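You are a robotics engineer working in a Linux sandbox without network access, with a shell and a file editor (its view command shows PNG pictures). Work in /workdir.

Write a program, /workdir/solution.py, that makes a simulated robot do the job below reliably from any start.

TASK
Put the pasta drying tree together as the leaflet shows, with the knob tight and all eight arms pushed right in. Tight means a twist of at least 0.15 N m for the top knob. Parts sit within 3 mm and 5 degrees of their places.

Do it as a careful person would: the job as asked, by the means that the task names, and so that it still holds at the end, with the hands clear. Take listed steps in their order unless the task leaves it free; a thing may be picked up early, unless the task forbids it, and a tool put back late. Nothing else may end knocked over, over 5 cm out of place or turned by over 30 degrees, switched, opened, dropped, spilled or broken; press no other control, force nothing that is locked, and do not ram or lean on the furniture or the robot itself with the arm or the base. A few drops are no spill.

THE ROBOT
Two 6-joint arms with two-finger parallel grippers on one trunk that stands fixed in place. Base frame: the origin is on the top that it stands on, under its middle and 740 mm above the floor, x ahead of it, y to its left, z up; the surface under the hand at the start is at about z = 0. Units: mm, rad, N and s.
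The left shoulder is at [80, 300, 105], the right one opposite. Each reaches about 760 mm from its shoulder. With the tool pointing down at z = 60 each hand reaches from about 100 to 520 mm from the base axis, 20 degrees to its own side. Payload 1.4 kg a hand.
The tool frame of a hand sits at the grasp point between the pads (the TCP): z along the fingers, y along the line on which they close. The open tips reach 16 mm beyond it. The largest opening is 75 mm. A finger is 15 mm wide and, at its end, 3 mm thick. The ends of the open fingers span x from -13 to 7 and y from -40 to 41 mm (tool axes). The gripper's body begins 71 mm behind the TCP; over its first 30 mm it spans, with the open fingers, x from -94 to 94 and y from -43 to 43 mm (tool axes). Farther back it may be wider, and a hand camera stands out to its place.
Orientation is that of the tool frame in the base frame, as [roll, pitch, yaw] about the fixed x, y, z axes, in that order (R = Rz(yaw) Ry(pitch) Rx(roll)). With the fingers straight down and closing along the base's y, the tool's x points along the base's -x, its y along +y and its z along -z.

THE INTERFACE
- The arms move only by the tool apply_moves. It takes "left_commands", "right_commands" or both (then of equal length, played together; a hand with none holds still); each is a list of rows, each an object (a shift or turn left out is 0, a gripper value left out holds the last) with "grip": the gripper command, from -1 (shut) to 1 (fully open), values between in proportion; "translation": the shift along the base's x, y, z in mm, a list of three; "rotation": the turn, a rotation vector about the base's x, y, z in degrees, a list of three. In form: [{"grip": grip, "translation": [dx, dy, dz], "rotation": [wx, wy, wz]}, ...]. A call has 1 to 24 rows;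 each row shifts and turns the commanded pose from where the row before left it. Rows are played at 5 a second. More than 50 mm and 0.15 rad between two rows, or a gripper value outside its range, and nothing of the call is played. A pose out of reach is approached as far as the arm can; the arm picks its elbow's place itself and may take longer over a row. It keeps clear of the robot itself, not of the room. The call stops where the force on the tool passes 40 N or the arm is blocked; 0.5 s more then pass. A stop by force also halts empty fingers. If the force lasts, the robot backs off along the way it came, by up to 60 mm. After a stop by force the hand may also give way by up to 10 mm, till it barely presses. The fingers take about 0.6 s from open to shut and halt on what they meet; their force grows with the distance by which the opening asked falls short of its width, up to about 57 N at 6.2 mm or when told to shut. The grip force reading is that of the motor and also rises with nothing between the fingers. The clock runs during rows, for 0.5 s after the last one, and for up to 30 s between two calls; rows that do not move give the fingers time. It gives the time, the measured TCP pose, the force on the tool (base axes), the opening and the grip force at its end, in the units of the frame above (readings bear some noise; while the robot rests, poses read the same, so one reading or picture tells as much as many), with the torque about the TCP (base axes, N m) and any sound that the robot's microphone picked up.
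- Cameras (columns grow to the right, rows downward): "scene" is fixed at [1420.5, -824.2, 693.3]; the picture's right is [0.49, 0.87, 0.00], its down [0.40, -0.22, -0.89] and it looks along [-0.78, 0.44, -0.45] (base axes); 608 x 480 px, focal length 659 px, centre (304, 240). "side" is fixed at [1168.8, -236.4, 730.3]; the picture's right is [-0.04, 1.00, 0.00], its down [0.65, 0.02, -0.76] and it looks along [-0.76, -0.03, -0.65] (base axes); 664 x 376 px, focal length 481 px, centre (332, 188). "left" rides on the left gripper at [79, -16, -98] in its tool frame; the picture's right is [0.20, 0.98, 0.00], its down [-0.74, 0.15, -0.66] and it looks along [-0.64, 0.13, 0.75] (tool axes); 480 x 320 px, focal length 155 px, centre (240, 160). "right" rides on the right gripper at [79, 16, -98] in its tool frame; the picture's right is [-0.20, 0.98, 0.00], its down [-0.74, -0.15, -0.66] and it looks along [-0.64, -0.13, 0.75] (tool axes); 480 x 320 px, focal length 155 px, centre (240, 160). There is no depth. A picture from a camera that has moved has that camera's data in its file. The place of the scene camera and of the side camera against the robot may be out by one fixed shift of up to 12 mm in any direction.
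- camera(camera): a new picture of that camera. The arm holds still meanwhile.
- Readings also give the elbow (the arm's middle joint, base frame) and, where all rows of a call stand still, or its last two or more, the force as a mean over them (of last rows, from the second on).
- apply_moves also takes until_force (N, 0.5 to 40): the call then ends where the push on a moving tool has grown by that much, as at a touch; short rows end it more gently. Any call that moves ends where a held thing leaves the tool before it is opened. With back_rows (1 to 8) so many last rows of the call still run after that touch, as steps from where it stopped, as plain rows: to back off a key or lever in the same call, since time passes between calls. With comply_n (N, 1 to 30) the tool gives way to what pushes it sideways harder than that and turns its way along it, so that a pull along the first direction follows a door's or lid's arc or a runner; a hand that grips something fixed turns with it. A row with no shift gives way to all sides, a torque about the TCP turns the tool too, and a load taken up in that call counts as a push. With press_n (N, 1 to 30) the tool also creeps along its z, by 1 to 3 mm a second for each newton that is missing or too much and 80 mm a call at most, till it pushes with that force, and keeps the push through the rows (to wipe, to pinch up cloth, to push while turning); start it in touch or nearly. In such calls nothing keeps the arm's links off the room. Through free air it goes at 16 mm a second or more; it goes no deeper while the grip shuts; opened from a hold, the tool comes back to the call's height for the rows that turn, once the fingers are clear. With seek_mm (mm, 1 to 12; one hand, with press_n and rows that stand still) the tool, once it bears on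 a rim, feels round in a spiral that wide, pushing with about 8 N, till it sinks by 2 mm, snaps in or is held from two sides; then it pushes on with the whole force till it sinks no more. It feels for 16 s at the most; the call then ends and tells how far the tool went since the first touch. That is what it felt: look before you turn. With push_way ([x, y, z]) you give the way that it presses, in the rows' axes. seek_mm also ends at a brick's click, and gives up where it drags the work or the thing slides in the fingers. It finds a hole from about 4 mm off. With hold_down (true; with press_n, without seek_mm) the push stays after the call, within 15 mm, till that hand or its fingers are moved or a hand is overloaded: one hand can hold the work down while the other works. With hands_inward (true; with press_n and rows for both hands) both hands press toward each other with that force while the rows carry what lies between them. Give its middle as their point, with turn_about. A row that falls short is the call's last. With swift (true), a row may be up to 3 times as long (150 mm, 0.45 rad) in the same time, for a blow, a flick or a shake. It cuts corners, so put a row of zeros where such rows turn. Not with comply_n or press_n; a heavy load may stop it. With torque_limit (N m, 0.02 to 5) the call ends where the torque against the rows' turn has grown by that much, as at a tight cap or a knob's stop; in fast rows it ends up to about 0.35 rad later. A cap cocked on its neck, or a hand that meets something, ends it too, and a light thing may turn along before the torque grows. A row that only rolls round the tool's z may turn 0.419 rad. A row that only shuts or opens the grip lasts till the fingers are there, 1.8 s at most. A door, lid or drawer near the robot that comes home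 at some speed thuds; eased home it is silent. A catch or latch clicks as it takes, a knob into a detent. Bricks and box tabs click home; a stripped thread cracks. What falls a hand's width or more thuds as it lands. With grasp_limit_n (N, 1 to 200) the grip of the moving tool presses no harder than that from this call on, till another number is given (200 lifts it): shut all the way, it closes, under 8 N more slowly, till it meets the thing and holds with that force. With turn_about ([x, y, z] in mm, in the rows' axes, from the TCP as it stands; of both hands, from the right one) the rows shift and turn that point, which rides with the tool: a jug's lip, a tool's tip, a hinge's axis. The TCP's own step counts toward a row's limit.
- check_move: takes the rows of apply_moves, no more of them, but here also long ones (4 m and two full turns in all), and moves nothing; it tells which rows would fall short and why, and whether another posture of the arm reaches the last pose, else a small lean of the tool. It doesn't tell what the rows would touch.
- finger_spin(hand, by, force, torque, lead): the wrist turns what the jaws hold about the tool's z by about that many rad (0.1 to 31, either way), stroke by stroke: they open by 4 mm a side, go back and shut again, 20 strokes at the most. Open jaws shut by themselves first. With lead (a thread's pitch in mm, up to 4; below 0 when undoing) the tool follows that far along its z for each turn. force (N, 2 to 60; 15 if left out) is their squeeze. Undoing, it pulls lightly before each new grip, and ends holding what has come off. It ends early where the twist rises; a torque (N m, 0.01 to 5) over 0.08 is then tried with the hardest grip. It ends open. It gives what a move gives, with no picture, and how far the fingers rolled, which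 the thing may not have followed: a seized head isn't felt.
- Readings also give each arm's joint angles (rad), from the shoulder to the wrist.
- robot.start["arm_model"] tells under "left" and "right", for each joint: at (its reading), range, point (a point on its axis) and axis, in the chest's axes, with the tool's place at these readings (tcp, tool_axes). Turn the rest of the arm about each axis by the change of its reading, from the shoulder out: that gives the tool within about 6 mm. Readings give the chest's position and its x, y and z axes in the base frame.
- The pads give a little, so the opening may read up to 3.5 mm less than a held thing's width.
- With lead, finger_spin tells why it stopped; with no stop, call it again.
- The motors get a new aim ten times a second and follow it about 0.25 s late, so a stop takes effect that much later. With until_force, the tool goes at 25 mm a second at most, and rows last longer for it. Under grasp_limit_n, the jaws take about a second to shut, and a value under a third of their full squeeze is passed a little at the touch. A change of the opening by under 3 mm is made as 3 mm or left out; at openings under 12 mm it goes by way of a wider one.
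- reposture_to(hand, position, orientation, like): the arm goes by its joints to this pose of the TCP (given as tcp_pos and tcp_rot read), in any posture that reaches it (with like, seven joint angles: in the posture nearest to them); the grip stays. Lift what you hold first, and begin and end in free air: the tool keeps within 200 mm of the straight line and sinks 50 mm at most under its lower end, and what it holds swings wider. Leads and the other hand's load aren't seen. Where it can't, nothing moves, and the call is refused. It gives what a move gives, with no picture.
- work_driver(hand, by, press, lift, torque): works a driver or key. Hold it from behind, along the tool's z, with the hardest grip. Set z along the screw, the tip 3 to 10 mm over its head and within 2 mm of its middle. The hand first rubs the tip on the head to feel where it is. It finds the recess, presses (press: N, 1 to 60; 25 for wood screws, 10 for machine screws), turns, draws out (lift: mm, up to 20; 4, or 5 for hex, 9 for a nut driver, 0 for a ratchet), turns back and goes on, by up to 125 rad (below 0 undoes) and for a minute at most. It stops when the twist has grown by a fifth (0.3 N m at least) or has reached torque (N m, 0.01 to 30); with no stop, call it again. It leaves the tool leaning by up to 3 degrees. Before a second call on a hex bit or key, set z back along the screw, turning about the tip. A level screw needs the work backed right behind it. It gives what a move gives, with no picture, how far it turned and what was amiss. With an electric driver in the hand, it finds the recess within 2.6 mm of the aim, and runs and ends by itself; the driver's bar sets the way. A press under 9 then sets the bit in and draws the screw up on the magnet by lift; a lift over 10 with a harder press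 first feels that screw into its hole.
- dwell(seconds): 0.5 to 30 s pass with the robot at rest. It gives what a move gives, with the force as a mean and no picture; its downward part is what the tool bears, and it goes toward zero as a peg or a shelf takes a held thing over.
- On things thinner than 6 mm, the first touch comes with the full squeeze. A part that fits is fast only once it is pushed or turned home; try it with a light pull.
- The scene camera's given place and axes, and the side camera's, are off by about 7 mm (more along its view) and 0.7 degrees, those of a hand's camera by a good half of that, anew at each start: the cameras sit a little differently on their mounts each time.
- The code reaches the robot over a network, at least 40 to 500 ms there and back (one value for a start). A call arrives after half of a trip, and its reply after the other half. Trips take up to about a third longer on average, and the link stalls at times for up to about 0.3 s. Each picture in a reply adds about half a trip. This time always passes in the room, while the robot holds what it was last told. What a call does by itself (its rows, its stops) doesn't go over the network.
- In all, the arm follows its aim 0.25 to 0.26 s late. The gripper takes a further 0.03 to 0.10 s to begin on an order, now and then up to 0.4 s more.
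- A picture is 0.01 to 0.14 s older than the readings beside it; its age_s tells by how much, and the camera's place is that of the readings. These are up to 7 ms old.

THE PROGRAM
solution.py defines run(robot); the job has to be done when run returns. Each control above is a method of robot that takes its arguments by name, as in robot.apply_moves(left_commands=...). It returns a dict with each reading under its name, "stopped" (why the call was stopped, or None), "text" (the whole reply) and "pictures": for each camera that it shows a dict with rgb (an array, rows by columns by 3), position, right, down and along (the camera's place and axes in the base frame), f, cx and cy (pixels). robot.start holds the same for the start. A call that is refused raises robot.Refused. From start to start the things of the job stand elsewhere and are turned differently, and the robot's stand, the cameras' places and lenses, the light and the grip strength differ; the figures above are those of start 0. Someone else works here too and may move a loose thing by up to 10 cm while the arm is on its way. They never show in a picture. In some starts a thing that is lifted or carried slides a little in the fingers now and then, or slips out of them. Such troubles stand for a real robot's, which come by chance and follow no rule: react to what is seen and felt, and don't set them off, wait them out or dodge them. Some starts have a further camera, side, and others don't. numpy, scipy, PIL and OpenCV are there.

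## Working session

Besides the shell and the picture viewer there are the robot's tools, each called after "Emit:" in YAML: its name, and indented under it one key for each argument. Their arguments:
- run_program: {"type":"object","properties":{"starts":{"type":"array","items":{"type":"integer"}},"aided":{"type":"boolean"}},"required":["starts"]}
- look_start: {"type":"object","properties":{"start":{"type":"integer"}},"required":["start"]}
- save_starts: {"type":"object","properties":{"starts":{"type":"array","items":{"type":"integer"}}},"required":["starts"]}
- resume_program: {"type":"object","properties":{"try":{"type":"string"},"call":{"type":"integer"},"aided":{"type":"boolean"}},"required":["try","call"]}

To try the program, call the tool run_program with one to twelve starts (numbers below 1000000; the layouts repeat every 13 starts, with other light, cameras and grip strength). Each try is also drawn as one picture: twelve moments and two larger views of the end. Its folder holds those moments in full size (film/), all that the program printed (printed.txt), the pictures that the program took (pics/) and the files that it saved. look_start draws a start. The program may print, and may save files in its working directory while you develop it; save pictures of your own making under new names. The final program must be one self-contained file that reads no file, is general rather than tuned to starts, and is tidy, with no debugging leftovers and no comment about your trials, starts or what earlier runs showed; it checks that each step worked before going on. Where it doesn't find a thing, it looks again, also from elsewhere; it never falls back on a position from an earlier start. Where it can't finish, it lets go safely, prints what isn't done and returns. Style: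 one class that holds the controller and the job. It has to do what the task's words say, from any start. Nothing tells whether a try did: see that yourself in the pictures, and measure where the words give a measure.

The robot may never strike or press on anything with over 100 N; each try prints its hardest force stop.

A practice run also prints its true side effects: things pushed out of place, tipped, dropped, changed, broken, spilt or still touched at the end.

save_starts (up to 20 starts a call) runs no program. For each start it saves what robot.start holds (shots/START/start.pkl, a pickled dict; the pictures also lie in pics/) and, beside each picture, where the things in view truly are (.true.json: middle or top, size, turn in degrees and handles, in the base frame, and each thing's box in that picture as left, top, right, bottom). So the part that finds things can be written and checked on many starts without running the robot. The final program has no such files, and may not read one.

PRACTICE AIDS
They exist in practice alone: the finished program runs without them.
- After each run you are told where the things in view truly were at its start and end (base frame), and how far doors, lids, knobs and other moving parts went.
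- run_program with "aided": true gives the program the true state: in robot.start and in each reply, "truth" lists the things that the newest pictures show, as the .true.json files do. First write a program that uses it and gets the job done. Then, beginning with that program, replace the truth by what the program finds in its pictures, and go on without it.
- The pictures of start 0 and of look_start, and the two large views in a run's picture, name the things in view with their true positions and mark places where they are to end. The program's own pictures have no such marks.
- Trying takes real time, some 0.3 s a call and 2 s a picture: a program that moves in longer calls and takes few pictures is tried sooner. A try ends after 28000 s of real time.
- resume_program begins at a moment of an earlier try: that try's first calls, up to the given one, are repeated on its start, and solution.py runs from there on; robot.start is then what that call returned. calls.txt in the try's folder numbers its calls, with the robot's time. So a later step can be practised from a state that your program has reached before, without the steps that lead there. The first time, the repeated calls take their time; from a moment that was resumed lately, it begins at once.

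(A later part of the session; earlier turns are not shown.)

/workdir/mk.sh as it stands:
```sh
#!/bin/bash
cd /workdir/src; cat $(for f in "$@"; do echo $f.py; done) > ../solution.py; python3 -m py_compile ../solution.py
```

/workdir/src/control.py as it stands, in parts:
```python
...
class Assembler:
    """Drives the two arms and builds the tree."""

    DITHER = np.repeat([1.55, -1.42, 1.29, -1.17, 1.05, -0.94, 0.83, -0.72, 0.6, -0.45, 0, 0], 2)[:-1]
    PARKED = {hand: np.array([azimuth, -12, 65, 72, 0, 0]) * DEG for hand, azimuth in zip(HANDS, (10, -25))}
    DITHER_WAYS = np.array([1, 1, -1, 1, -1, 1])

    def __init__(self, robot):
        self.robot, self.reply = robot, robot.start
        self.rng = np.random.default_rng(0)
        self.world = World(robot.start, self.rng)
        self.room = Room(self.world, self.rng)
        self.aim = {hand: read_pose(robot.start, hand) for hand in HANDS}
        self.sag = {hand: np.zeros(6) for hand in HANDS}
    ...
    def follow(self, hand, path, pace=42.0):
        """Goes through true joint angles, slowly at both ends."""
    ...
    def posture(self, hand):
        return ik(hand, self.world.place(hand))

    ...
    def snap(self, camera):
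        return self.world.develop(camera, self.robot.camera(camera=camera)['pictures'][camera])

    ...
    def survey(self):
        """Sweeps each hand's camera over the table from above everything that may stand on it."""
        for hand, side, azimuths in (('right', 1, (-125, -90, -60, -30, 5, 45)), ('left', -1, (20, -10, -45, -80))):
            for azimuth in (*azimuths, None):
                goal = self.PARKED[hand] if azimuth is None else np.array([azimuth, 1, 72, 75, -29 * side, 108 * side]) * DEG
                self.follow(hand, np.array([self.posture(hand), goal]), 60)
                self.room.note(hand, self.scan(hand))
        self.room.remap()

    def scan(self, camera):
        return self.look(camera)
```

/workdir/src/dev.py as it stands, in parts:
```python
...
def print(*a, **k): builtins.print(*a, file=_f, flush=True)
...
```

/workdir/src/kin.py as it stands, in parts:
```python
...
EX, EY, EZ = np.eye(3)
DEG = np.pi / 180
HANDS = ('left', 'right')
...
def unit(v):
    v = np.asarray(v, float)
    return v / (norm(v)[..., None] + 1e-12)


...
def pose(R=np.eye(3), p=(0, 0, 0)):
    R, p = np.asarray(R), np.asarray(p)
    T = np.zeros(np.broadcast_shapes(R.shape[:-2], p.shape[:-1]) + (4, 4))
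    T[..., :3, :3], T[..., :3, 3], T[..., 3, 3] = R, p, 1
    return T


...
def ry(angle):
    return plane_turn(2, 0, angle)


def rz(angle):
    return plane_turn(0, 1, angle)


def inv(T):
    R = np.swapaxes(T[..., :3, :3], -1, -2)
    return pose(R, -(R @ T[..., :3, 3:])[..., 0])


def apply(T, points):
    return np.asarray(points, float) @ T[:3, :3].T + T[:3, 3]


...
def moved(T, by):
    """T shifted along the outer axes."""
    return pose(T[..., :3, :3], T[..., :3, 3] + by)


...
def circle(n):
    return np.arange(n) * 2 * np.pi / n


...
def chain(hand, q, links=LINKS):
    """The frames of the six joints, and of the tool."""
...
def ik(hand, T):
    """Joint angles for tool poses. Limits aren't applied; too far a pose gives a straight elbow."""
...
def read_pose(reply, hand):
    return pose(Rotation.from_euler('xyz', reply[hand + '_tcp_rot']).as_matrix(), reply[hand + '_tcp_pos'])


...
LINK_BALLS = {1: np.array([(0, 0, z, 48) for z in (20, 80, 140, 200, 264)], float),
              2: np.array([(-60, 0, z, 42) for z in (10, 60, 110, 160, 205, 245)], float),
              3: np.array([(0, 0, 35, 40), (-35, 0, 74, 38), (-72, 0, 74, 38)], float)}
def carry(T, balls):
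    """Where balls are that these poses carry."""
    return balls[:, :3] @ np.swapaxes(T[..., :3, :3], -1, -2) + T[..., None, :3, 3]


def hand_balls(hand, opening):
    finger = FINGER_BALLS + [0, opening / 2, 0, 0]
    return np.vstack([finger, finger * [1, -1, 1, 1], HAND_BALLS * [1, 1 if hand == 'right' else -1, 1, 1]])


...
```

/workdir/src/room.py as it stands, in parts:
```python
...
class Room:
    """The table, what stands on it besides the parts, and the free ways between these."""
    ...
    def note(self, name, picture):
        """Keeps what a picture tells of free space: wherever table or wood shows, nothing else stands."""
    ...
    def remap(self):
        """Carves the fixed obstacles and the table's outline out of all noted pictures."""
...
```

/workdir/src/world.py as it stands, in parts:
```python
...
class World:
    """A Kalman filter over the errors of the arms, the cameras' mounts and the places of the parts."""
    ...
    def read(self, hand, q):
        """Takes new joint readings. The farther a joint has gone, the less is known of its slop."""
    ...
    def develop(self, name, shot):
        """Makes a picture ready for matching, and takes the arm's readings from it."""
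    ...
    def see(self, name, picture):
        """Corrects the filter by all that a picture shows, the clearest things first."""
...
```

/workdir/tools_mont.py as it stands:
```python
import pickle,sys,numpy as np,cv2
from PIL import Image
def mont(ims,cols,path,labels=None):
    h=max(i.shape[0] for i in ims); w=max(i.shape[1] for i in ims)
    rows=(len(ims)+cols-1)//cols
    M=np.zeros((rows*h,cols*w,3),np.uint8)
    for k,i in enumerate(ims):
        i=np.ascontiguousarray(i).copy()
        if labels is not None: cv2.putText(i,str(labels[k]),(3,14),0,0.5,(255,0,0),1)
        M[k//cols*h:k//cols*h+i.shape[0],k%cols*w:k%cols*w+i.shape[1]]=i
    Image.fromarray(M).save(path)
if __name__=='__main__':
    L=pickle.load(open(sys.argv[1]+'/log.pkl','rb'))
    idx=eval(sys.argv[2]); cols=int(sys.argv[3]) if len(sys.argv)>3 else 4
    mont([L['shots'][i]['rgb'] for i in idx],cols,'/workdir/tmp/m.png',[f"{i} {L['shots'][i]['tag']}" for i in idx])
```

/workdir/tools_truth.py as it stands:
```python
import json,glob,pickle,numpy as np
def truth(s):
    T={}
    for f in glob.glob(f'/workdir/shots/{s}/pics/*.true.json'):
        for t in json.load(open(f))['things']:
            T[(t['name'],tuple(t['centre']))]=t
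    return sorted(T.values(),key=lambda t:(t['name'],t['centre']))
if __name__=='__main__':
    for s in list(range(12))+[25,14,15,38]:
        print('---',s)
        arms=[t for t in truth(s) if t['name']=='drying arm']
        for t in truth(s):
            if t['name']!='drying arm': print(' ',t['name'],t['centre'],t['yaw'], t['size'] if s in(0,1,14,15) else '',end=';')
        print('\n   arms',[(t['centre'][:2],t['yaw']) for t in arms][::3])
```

View /workdir/runs/010_start0/film.png

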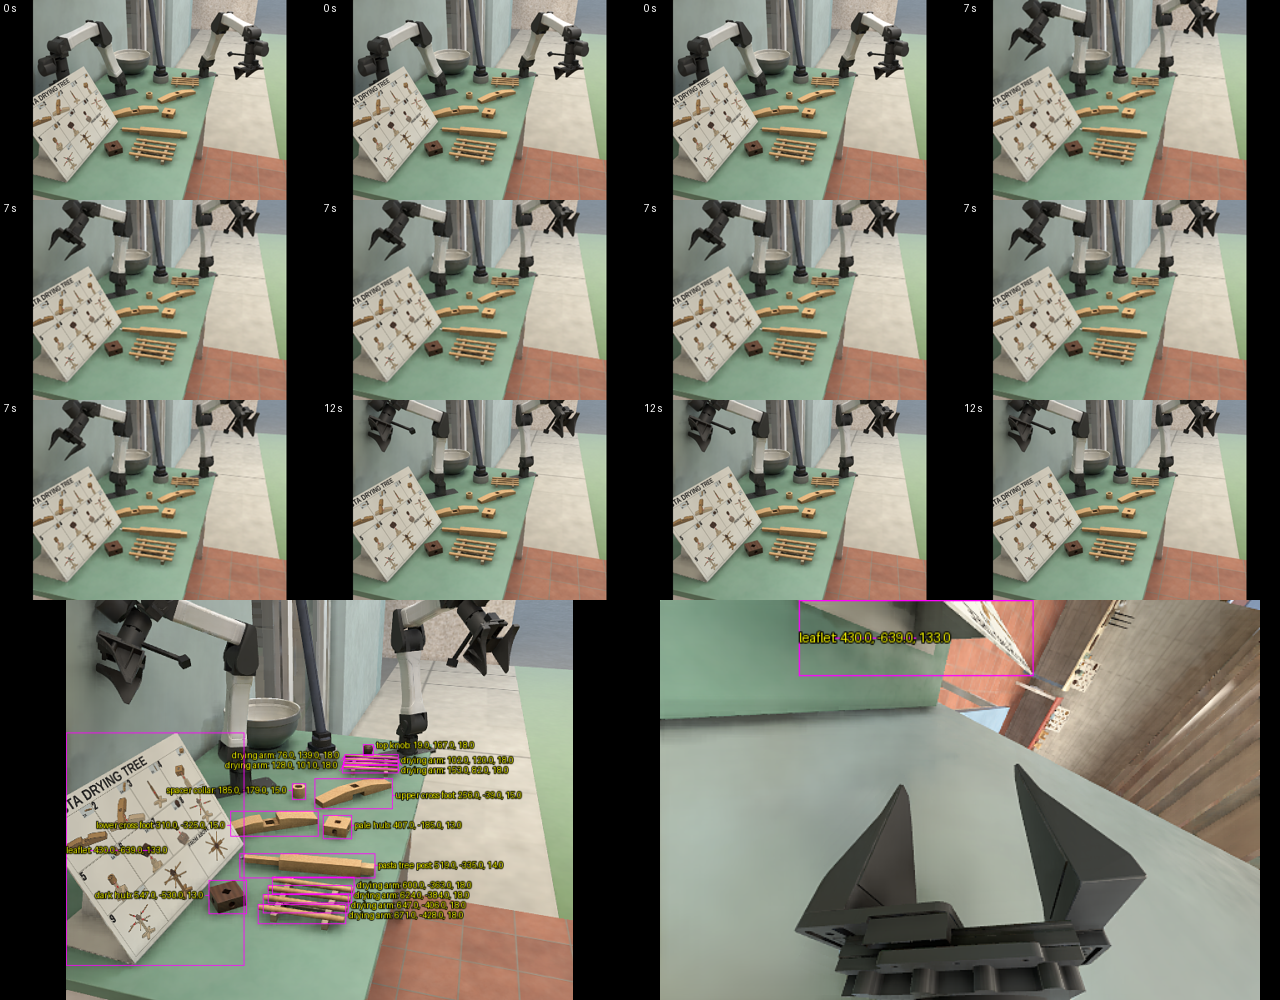

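```bash
cd /workdir && cat runs/010_start0/calls.txt | cut -c1-200; python3 - <<'E'
import cv2,numpy as np
a,b,c=[cv2.imread(f'runs/010_start0/film/{n}.png') for n in ('00_0s','03_7s','09_12s')]
print(a.shape)
for x,y in ((a,b),(b,c)):
    print(np.abs(x[300:400,20:120].astype(int)-y[300:400,20:120]).mean())
E
cat > tmp/a.py <<'E'
exec(open('/workdir/tools_dev.py').read())
st=pickle.load(open('shots/0/start.pkl','rb'))
L=moved(rz(134*DEG),(426,-649,0))
start=read_pose(st,'right'); q0=ik('right',start); facing=rz(q0[0])
heights=np.linspace(start[2,3],345,12)
lean = facing @ ry(-np.interp(heights, (start[2, 3], 250, 345), (0, 34, 55)) * DEG) @ inv(facing)
Ts=moved(lean @ pose(start[:3, :3]), start[:3, 3] + np.outer(heights - start[2, 3], EZ))
for T in Ts:
    q=ik('right',T); fr=chain('right',q)
    out=[]
    for F,b in [(T,hand_balls('right',75))]+[(fr[i],b) for i,b in LINK_BALLS.items()]:
        c=apply(inv(L),carry(F,b)); n=unit([265,96])
        d=np.maximum(np.abs(c[:,0])-210,np.abs(c[:,1])*n[0]+(c[:,2]-265)*n[1])-b[:,3]; out.append(d.min())
    print(q/DEG,np.array(out))
E
./py tmp/a.py
```

```text
1 4.0 s apply_moves
2 7.4 s apply_moves
3 12.2 s apply_moves
(400, 640, 3)
3.9422333333333333
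2.2815333333333334
[-61.75  20.57  80.29  79.6    0.67 -62.07] [ 29.65 138.78  77.19  92.19]
[-61.75  15.6   82.08  77.33   0.67 -62.07] [ 34.56 159.72  78.04  96.51]
[-61.75  10.92  83.57  75.07   0.67 -62.07] [ 39.35 179.9   75.89  98.53]
[-61.75   6.53  84.82  72.78   0.67 -62.07] [ 44.04 199.17  85.53  99.52]
[-61.75   2.39  85.88  70.39   0.67 -62.07] [ 48.65 217.43  83.28  99.97]
[-61.75  -1.48  86.83  67.88   0.67 -62.07] [ 53.2  228.54  91.8   99.94]
[-61.75  -5.11  87.7   65.19   0.67 -62.07] [ 57.7  229.76  90.94  99.5 ]
[-61.75  -7.77  87.49  63.39   0.67 -62.07] [ 62.52 230.65  89.5   99.8 ]
[-61.75  -9.98  86.9   61.77   0.67 -62.07] [ 67.05 231.38  98.94 100.25]
[-61.75 -11.98  86.29  59.98   0.67 -62.07] [ 71.26 232.04 100.48 100.55]
[-61.75 -13.79  85.67  57.99   0.67 -62.07] [ 75.44 232.63  99.51 100.72]
[-61.75 -15.41  85.07  55.79   0.67 -62.07] [ 79.59 233.16 100.52 100.82]
```

```bash
cd /workdir && python3 - <<'E'
import cv2,numpy as np
a,b,c=[cv2.imread(f'runs/010_start0/film/{n}.png') for n in ('00_0s','03_7s','09_12s')]
d=lambda x,y:np.clip(cv2.absdiff(x,y).astype(int)*4,0,255).astype(np.uint8)[:,60:400]
cv2.imwrite('tmp/m.png',np.hstack([d(a,b),d(b,c)]))
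E
python3 - <<'E'
s=open('/workdir/src/control.py').read()
a=s.index("        for hand, side, azimuths in (('right', 1"); b=s.index('        self.room.remap()')
s=s[:a]+'''        for hand, stations in self.STATIONS.items():
            postures = [np.array([azimuth, 1, 72, 75, -29 * side, 108 * side]) * DEG for azimuth, side in stations]
            for goal in postures + [self.PARKED[hand]]:
                self.follow(hand, np.array([self.posture(hand), goal]), 60)
                self.room.note(hand, self.scan(hand))
'''+s[b:]
s=s.replace("""    DITHER_WAYS =""","""    STATIONS = {'right': ((-30, -1), (0, -1), (30, -1), (25, 1), (-10, 1), (-45, 1)),
                'left': ((-70, -1), (-40, -1), (-10, -1), (20, -1))}
    DITHER_WAYS =""")
open('/workdir/src/control.py','w').write(s)
E
./mk.sh kin shapes picture world room control dev x1
```

```text
(no output)
```

View /workdir/tmp/m.png

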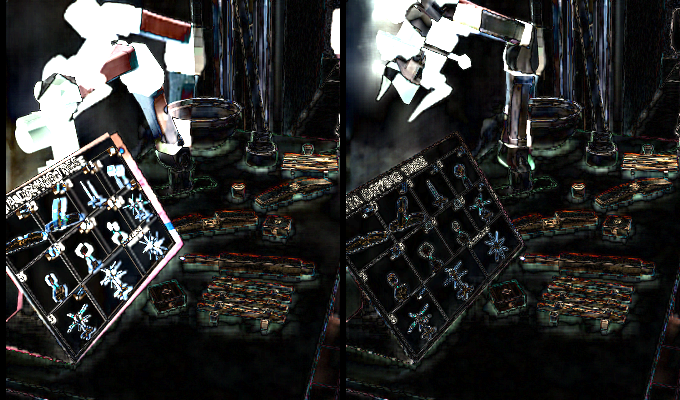

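Emit:
run_program:
  starts: [0,4,5]
  aided: true

```text
start 0: the program ran to its end; ended at 62 s after 28 calls; force stops 0; side effects: none; picture: runs/011_start0/film.png
truly, at the start (base frame, mm): lower cross foot middle [310.0, -325.0, 15.0], turned 78.0 degrees; upper cross foot middle [256.0, -39.0, 15.0], turned -86.0 degrees; pasta tree post middle [519.0, -335.0, 14.0], turned 142.0 degrees; pale hub middle [407.0, -185.0, 13.0], turned -136.0 degrees; drying arm middle [671.0, -428.0, 18.0], turned 138.0 degrees; drying arm middle [647.0, -406.0, 18.0], turned 138.0 degrees; drying arm middle [624.0, -384.0, 18.0], turned 138.0 degrees; drying arm middle [600.0, -363.0, 18.0], turned 138.0 degrees; dark hub middle [547.0, -530.0, 13.0], turned -1.0 degrees; drying arm middle [153.0, 82.0, 18.0], turned 144.0 degrees; drying arm middle [128.0, 101.0, 18.0], turned 144.0 degrees; drying arm middle [102.0, 120.0, 18.0], turned 144.0 degrees; drying arm middle [76.0, 139.0, 18.0], turned 144.0 degrees; spacer collar middle [185.0, -179.0, 15.0], turned -51.0 degrees; top knob middle [19.0, 167.0, 18.0], turned -118.0 degrees; leaflet middle [426.0, -649.0, 133.0], turned 134.0 degrees
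truly, at the end (base frame, mm): lower cross foot middle [310.0, -325.0, 15.0], turned 78.0 degrees; upper cross foot middle [256.0, -39.0, 15.0], turned -86.0 degrees; pasta tree post middle [519.0, -335.0, 14.0], turned 142.0 degrees; pale hub middle [407.0, -185.0, 13.0], turned -136.0 degrees; drying arm middle [671.0, -428.0, 18.0], turned 138.0 degrees; drying arm middle [647.0, -406.0, 18.0], turned 138.0 degrees; drying arm middle [624.0, -384.0, 18.0], turned 138.0 degrees; drying arm middle [600.0, -363.0, 18.0], turned 138.0 degrees; dark hub middle [547.0, -530.0, 13.0], turned -1.0 degrees; drying arm middle [153.0, 82.0, 18.0], turned 144.0 degrees; drying arm middle [128.0, 101.0, 18.0], turned 144.0 degrees; drying arm middle [102.0, 120.0, 18.0], turned 144.0 degrees; drying arm middle [76.0, 139.0, 18.0], turned 144.0 degrees; spacer collar middle [185.0, -179.0, 15.0], turned -51.0 degrees; top knob middle [19.0, 167.0, 18.0], turned -118.0 degrees; leaflet middle [429.0, -639.0, 133.0], turned 131.0 degrees

start 4: the program ran to its end; ended at 69 s after 28 calls; force stops 0; side effects: none; picture: runs/011_start4/film.png
truly, at the start (base frame, mm): lower cross foot middle [258.0, -188.0, 15.0], turned 29.0 degrees; upper cross foot middle [237.0, -33.0, 15.0], turned -169.0 degrees; pasta tree post middle [213.0, -524.0, 14.0], turned 80.0 degrees; pale hub middle [210.0, -359.0, 13.0], turned -81.0 degrees; drying arm middle [286.0, -733.0, 18.0], turned 102.0 degrees; drying arm middle [280.0, -701.0, 18.0], turned 102.0 degrees; drying arm middle [273.0, -670.0, 18.0], turned 102.0 degrees; drying arm middle [266.0, -639.0, 18.0], turned 102.0 degrees; dark hub middle [138.0, -751.0, 13.0], turned -150.0 degrees; drying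 arm middle [276.0, 57.0, 18.0], turned 95.0 degrees; drying arm middle [273.0, 89.0, 18.0], turned 95.0 degrees; drying arm middle [270.0, 121.0, 18.0], turned 95.0 degrees; drying arm middle [267.0, 153.0, 18.0], turned 95.0 degrees; spacer collar middle [104.0, 97.0, 15.0], turned 165.0 degrees; top knob middle [311.0, 218.0, 18.0], turned 149.0 degrees; dowel rest middle [272.0, 104.0, 8.0], turned -175.0 degrees
truly, at the end (base frame, mm): lower cross foot middle [258.0, -188.0, 15.0], turned 29.0 degrees; upper cross foot middle [237.0, -33.0, 15.0], turned -169.0 degrees; pasta tree post middle [213.0, -524.0, 14.0], turned 80.0 degrees; pale hub middle [210.0, -359.0, 13.0], turned -81.0 degrees; drying arm middle [286.0, -733.0, 18.0], turned 102.0 degrees; drying arm middle [280.0, -701.0, 18.0], turned 102.0 degrees; drying arm middle [273.0, -670.0, 18.0], turned 102.0 degrees; drying arm middle [266.0, -639.0, 18.0], turned 102.0 degrees; dark hub middle [138.0, -751.0, 13.0], turned -150.0 degrees; drying arm middle [276.0, 57.0, 18.0], turned 95.0 degrees; drying arm middle [273.0, 89.0, 18.0], turned 95.0 degrees; drying arm middle [270.0, 121.0, 18.0], turned 95.0 degrees; drying arm middle [267.0, 153.0, 18.0], turned 95.0 degrees; spacer collar middle [104.0, 97.0, 15.0], turned 165.0 degrees; top knob middle [311.0, 218.0, 18.0], turned 149.0 degrees

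start 5: the program ran to its end; ended at 63 s after 28 calls; force stops 0; side effects: none; picture: runs/011_start5/film.png
truly, at the start (base frame, mm): lower cross foot middle [159.0, -134.0, 15.0], turned 69.0 degrees; upper cross foot middle [387.0, -218.0, 15.0], turned 129.0 degrees; pasta tree post middle [480.0, -370.0, 14.0], turned 138.0 degrees; pale hub middle [291.0, -331.0, 13.0], turned 162.0 degrees; drying arm middle [711.0, -409.0, 18.0], turned 155.0 degrees; drying arm middle [682.0, -396.0, 18.0], turned 155.0 degrees; drying arm middle [653.0, -382.0, 18.0], turned 155.0 degrees; drying arm middle [624.0, -369.0, 18.0], turned 155.0 degrees; dark hub middle [527.0, -455.0, 13.0], turned 129.0 degrees; drying arm middle [187.0, 98.0, 18.0], turned 160.0 degrees; drying arm middle [156.0, 109.0, 18.0], turned 160.0 degrees; drying arm middle [126.0, 120.0, 18.0], turned 160.0 degrees; drying arm middle [96.0, 131.0, 18.0], turned 160.0 degrees; spacer collar middle [259.0, -200.0, 15.0], turned -31.0 degrees; top knob middle [-44.0, 142.0, 18.0], turned 1.0 degrees; leaflet middle [283.0, -582.0, 133.0], turned 136.0 degrees
truly, at the end (base frame, mm): lower cross foot middle [159.0, -134.0, 15.0], turned 69.0 degrees; upper cross foot middle [387.0, -218.0, 15.0], turned 129.0 degrees; pasta tree post middle [480.0, -370.0, 14.0], turned 138.0 degrees; pale hub middle [291.0, -331.0, 13.0], turned 162.0 degrees; drying arm middle [711.0, -409.0, 18.0], turned 155.0 degrees; drying arm middle [682.0, -396.0, 18.0], turned 155.0 degrees; drying arm middle [653.0, -382.0, 18.0], turned 155.0 degrees; drying arm middle [624.0, -369.0, 18.0], turned 155.0 degrees; dark hub middle [527.0, -455.0, 13.0], turned 129.0 degrees; drying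 arm middle [187.0, 98.0, 18.0], turned 160.0 degrees; drying arm middle [156.0, 109.0, 18.0], turned 160.0 degrees; drying arm middle [126.0, 120.0, 18.0], turned 160.0 degrees; drying arm middle [96.0, 131.0, 18.0], turned 160.0 degrees; spacer collar middle [259.0, -200.0, 15.0], turned -31.0 degrees; top knob middle [-44.0, 142.0, 18.0], turned 1.0 degrees; leaflet middle [283.0, -582.0, 133.0], turned 136.0 degrees
```

```bash
cd /workdir && cat >> tools_dev.py <<'E'
def load(run):
    d=pickle.load(open(f'/workdir/runs/{run}/log.pkl','rb'))
    for s in d['shots']: s['rgb']=cv2.imdecode(s['rgb'],1)
    return d
def replay(W,s):
    for h in HANDS: W.read(h,s['joints'][h]); W.opening[h]=s['opening'][h]
    return W.develop(s['cam'],s)
def showmap(R,T=()):
    im=np.zeros(R.CELLS+(3,),np.uint8); im[R.table>-5]=(60,140,60); h=R.heights; im[h>0]=np.clip(np.stack([80+h*.6,h*.3,h*.3],-1),0,255)[h>0]
    im=cv2.resize(im,None,fx=2,fy=2,interpolation=cv2.INTER_NEAREST)
    for t in T:
        c=(np.array(t['centre'][:2])-R.CORNER[:2])/5
        if t['name']=='leaflet': cv2.polylines(im,[np.int32((apply(rz(t['yaw']*DEG),[(210,96,0),(-210,96,0),(-210,-96,0),(210,-96,0)])[:,:2]/5+c)[:,::-1])],True,(255,255,255))
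        else: cv2.circle(im,(int(c[1]),int(c[0])),3,(255,255,0),-1)
    return im[::-1,::-1]
E
cat tools_mont.py | head -20; cat > tmp/r2.py <<'E'
exec(open('/workdir/tools_dev.py').read())
ims=[]
for s in (0,4,5):
    d=load(f'011_start{s}'); st=d['start']; W=World(st,np.random.default_rng(0)); R=Room(W,W.rng); t0=time.time()
    for c in ('scene','side'): R.note(c,W.develop(c,st['pictures'][c]))
    for sh in d['shots']: p=replay(W,sh); W.see(sh['cam'],p); R.note(sh['cam'],p)
    R.remap(); ims.append(cv2.resize(showmap(R,truth(s)),(320,213+67)))
    if s==5: pics=[cv2.resize(sh['rgb'],(320,213)) for sh in d['shots']]
cv2.imwrite('tmp/m.png',np.vstack([np.hstack(pics[i:i+4]) for i in (0,4,8)]+[np.hstack(ims+ims[:1])])[...,::-1])
E
./py tmp/r2.py
```

```text
import pickle,sys,numpy as np,cv2
from PIL import Image
def mont(ims,cols,path,labels=None):
    h=max(i.shape[0] for i in ims); w=max(i.shape[1] for i in ims)
    rows=(len(ims)+cols-1)//cols
    M=np.zeros((rows*h,cols*w,3),np.uint8)
    for k,i in enumerate(ims):
        i=np.ascontiguousarray(i).copy()
        if labels is not None: cv2.putText(i,str(labels[k]),(3,14),0,0.5,(255,0,0),1)
        M[k//cols*h:k//cols*h+i.shape[0],k%cols*w:k%cols*w+i.shape[1]]=i
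    Image.fromarray(M).save(path)
if __name__=='__main__':
    L=pickle.load(open(sys.argv[1]+'/log.pkl','rb'))
    idx=eval(sys.argv[2]); cols=int(sys.argv[3]) if len(sys.argv)>3 else 4
    mont([L['shots'][i]['rgb'] for i in idx],cols,'/workdir/tmp/m.png',[f"{i} {L['shots'][i]['tag']}" for i in idx])
```

View /workdir/tmp/m.png

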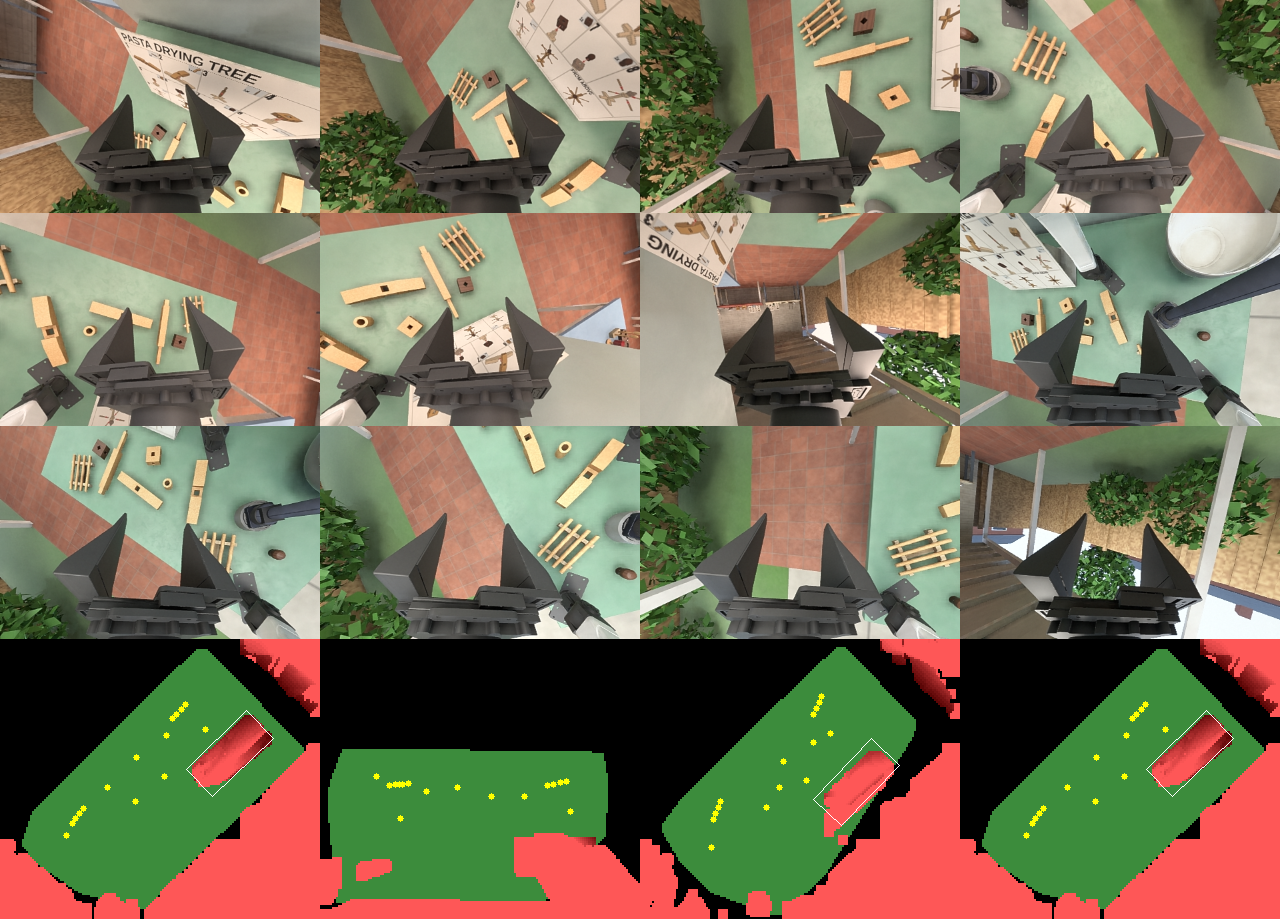

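```bash
cd /workdir && cat > tmp/r2.py <<'E'
exec(open('/workdir/tools_dev.py').read())
pics=[]
for s,idx in ((0,(0,1,3,7,9)),(4,(0,1,3,7,9)),(5,(0,1,3,7,9))):
    d=load(f'011_start{s}'); st=d['start']; W=World(st,np.random.default_rng(0)); R=Room(W,W.rng); t0=time.time()
    for c in ('scene','side'): R.note(c,W.develop(c,st['pictures'][c]))
    for sh in d['shots']: p=replay(W,sh); W.see(sh['cam'],p); R.note(sh['cam'],p)
    rgb=[st['pictures'][c]['rgb'] for c in ('scene','side')]+[sh['rgb'] for sh in d['shots']]
    for i in idx:
        k=R.views[i][-1]; col=np.array([(0,0,0),(255,0,0),(255,255,0),(0,160,255)])[k]
        pics.append(cv2.resize((0.65*np.asarray(rgb[i])+0.35*col).astype(np.uint8),(300,210)))
mont(pics,5,'tmp/m.png')
E
./py tmp/r2.py
```

```text
(no output)
```

View /workdir/tmp/m.png

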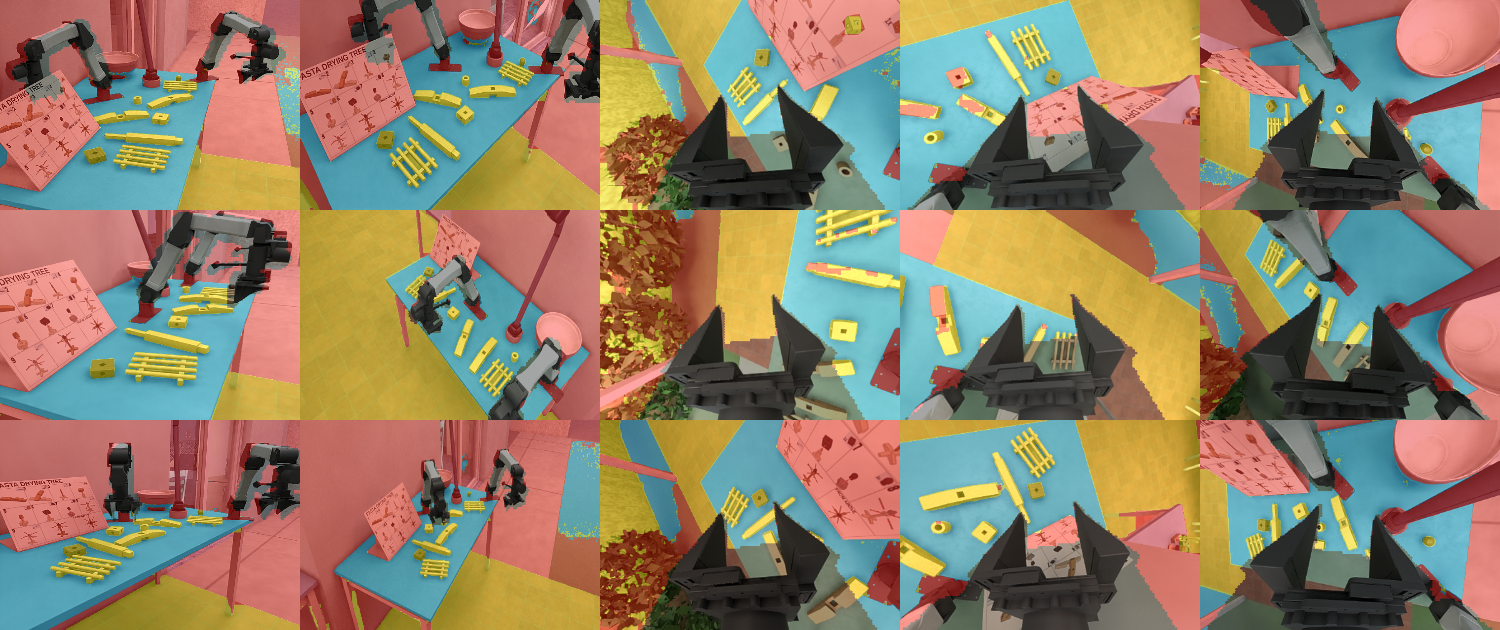

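```bash
cd /workdir
cat > tmp/a.py <<'E'
exec(open('/workdir/tools_dev.py').read())
for s,i,pts in ((0,5,[(40,78),(105,110)]),(4,5,[(40,95)]),(5,5,[(70,70)]),(5,1,[(250,30)]),(5,0,[(250,95)])):
    d=load(f'011_start{s}'); st=d['start']; W=World(st,np.random.default_rng(0))
    for sh in d['shots'][:i+1]: p=replay(W,sh)
    rgb=sh['rgb']; sat=rgb[...,0]>=250
    print(s,i,'table',np.exp(W.table_tones['right'][1][2])-4,W.table_tones['right'][1],'sat px',sat.sum(),[np.percentile(rgb[sat],q,axis=0) for q in (10,50,90,99)] if sat.any() else '', 'wood among sat',p.colours['wood'][sat].mean())
    for u,v in pts: print('   ',rgb[int(v*320/210),int(u*1.6)])
E
./py tmp/a.py
```

```text
0 5 table 221.63779 [-0.2  -0.14  5.42] sat px 3153 [array([250., 239., 185.]), array([252., 249., 200.]), array([255., 255., 245.]), array([255., 255., 255.])] wood among sat 0.45274806
    [187 229 201]
    [175 209 181]
4 5 table 215.50447 [-0.16 -0.18  5.39] sat px 9155 [array([254., 234., 176.]), array([255., 250., 226.]), array([255., 255., 241.]), array([255., 255., 255.])] wood among sat 0.16111533
    [255 255 203]
5 5 table 174.74765 [-0.1  -0.18  5.19] sat px 8989 [array([251., 207., 149.]), array([255., 219., 164.]), array([255., 237., 218.]), array([255., 247., 231.])] wood among sat 0.55039066
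    [255 216 161]
5 1 table 177.84412 [-0.1  -0.18  5.2 ] sat px 2961 [array([252., 200., 142.]), array([255., 211., 155.]), array([255., 222., 165.]), array([255., 228., 175.])] wood among sat 0.9571343
    [184 166 149]
5 0 table 198.56694 [-0.09 -0.18  5.31] sat px 4894 [array([251., 220., 161.]), array([255. , 231. , 193.5]), array([255., 240., 218.]), array([255., 250., 228.])] wood among sat 0.29621956
    [197 182 169]
```

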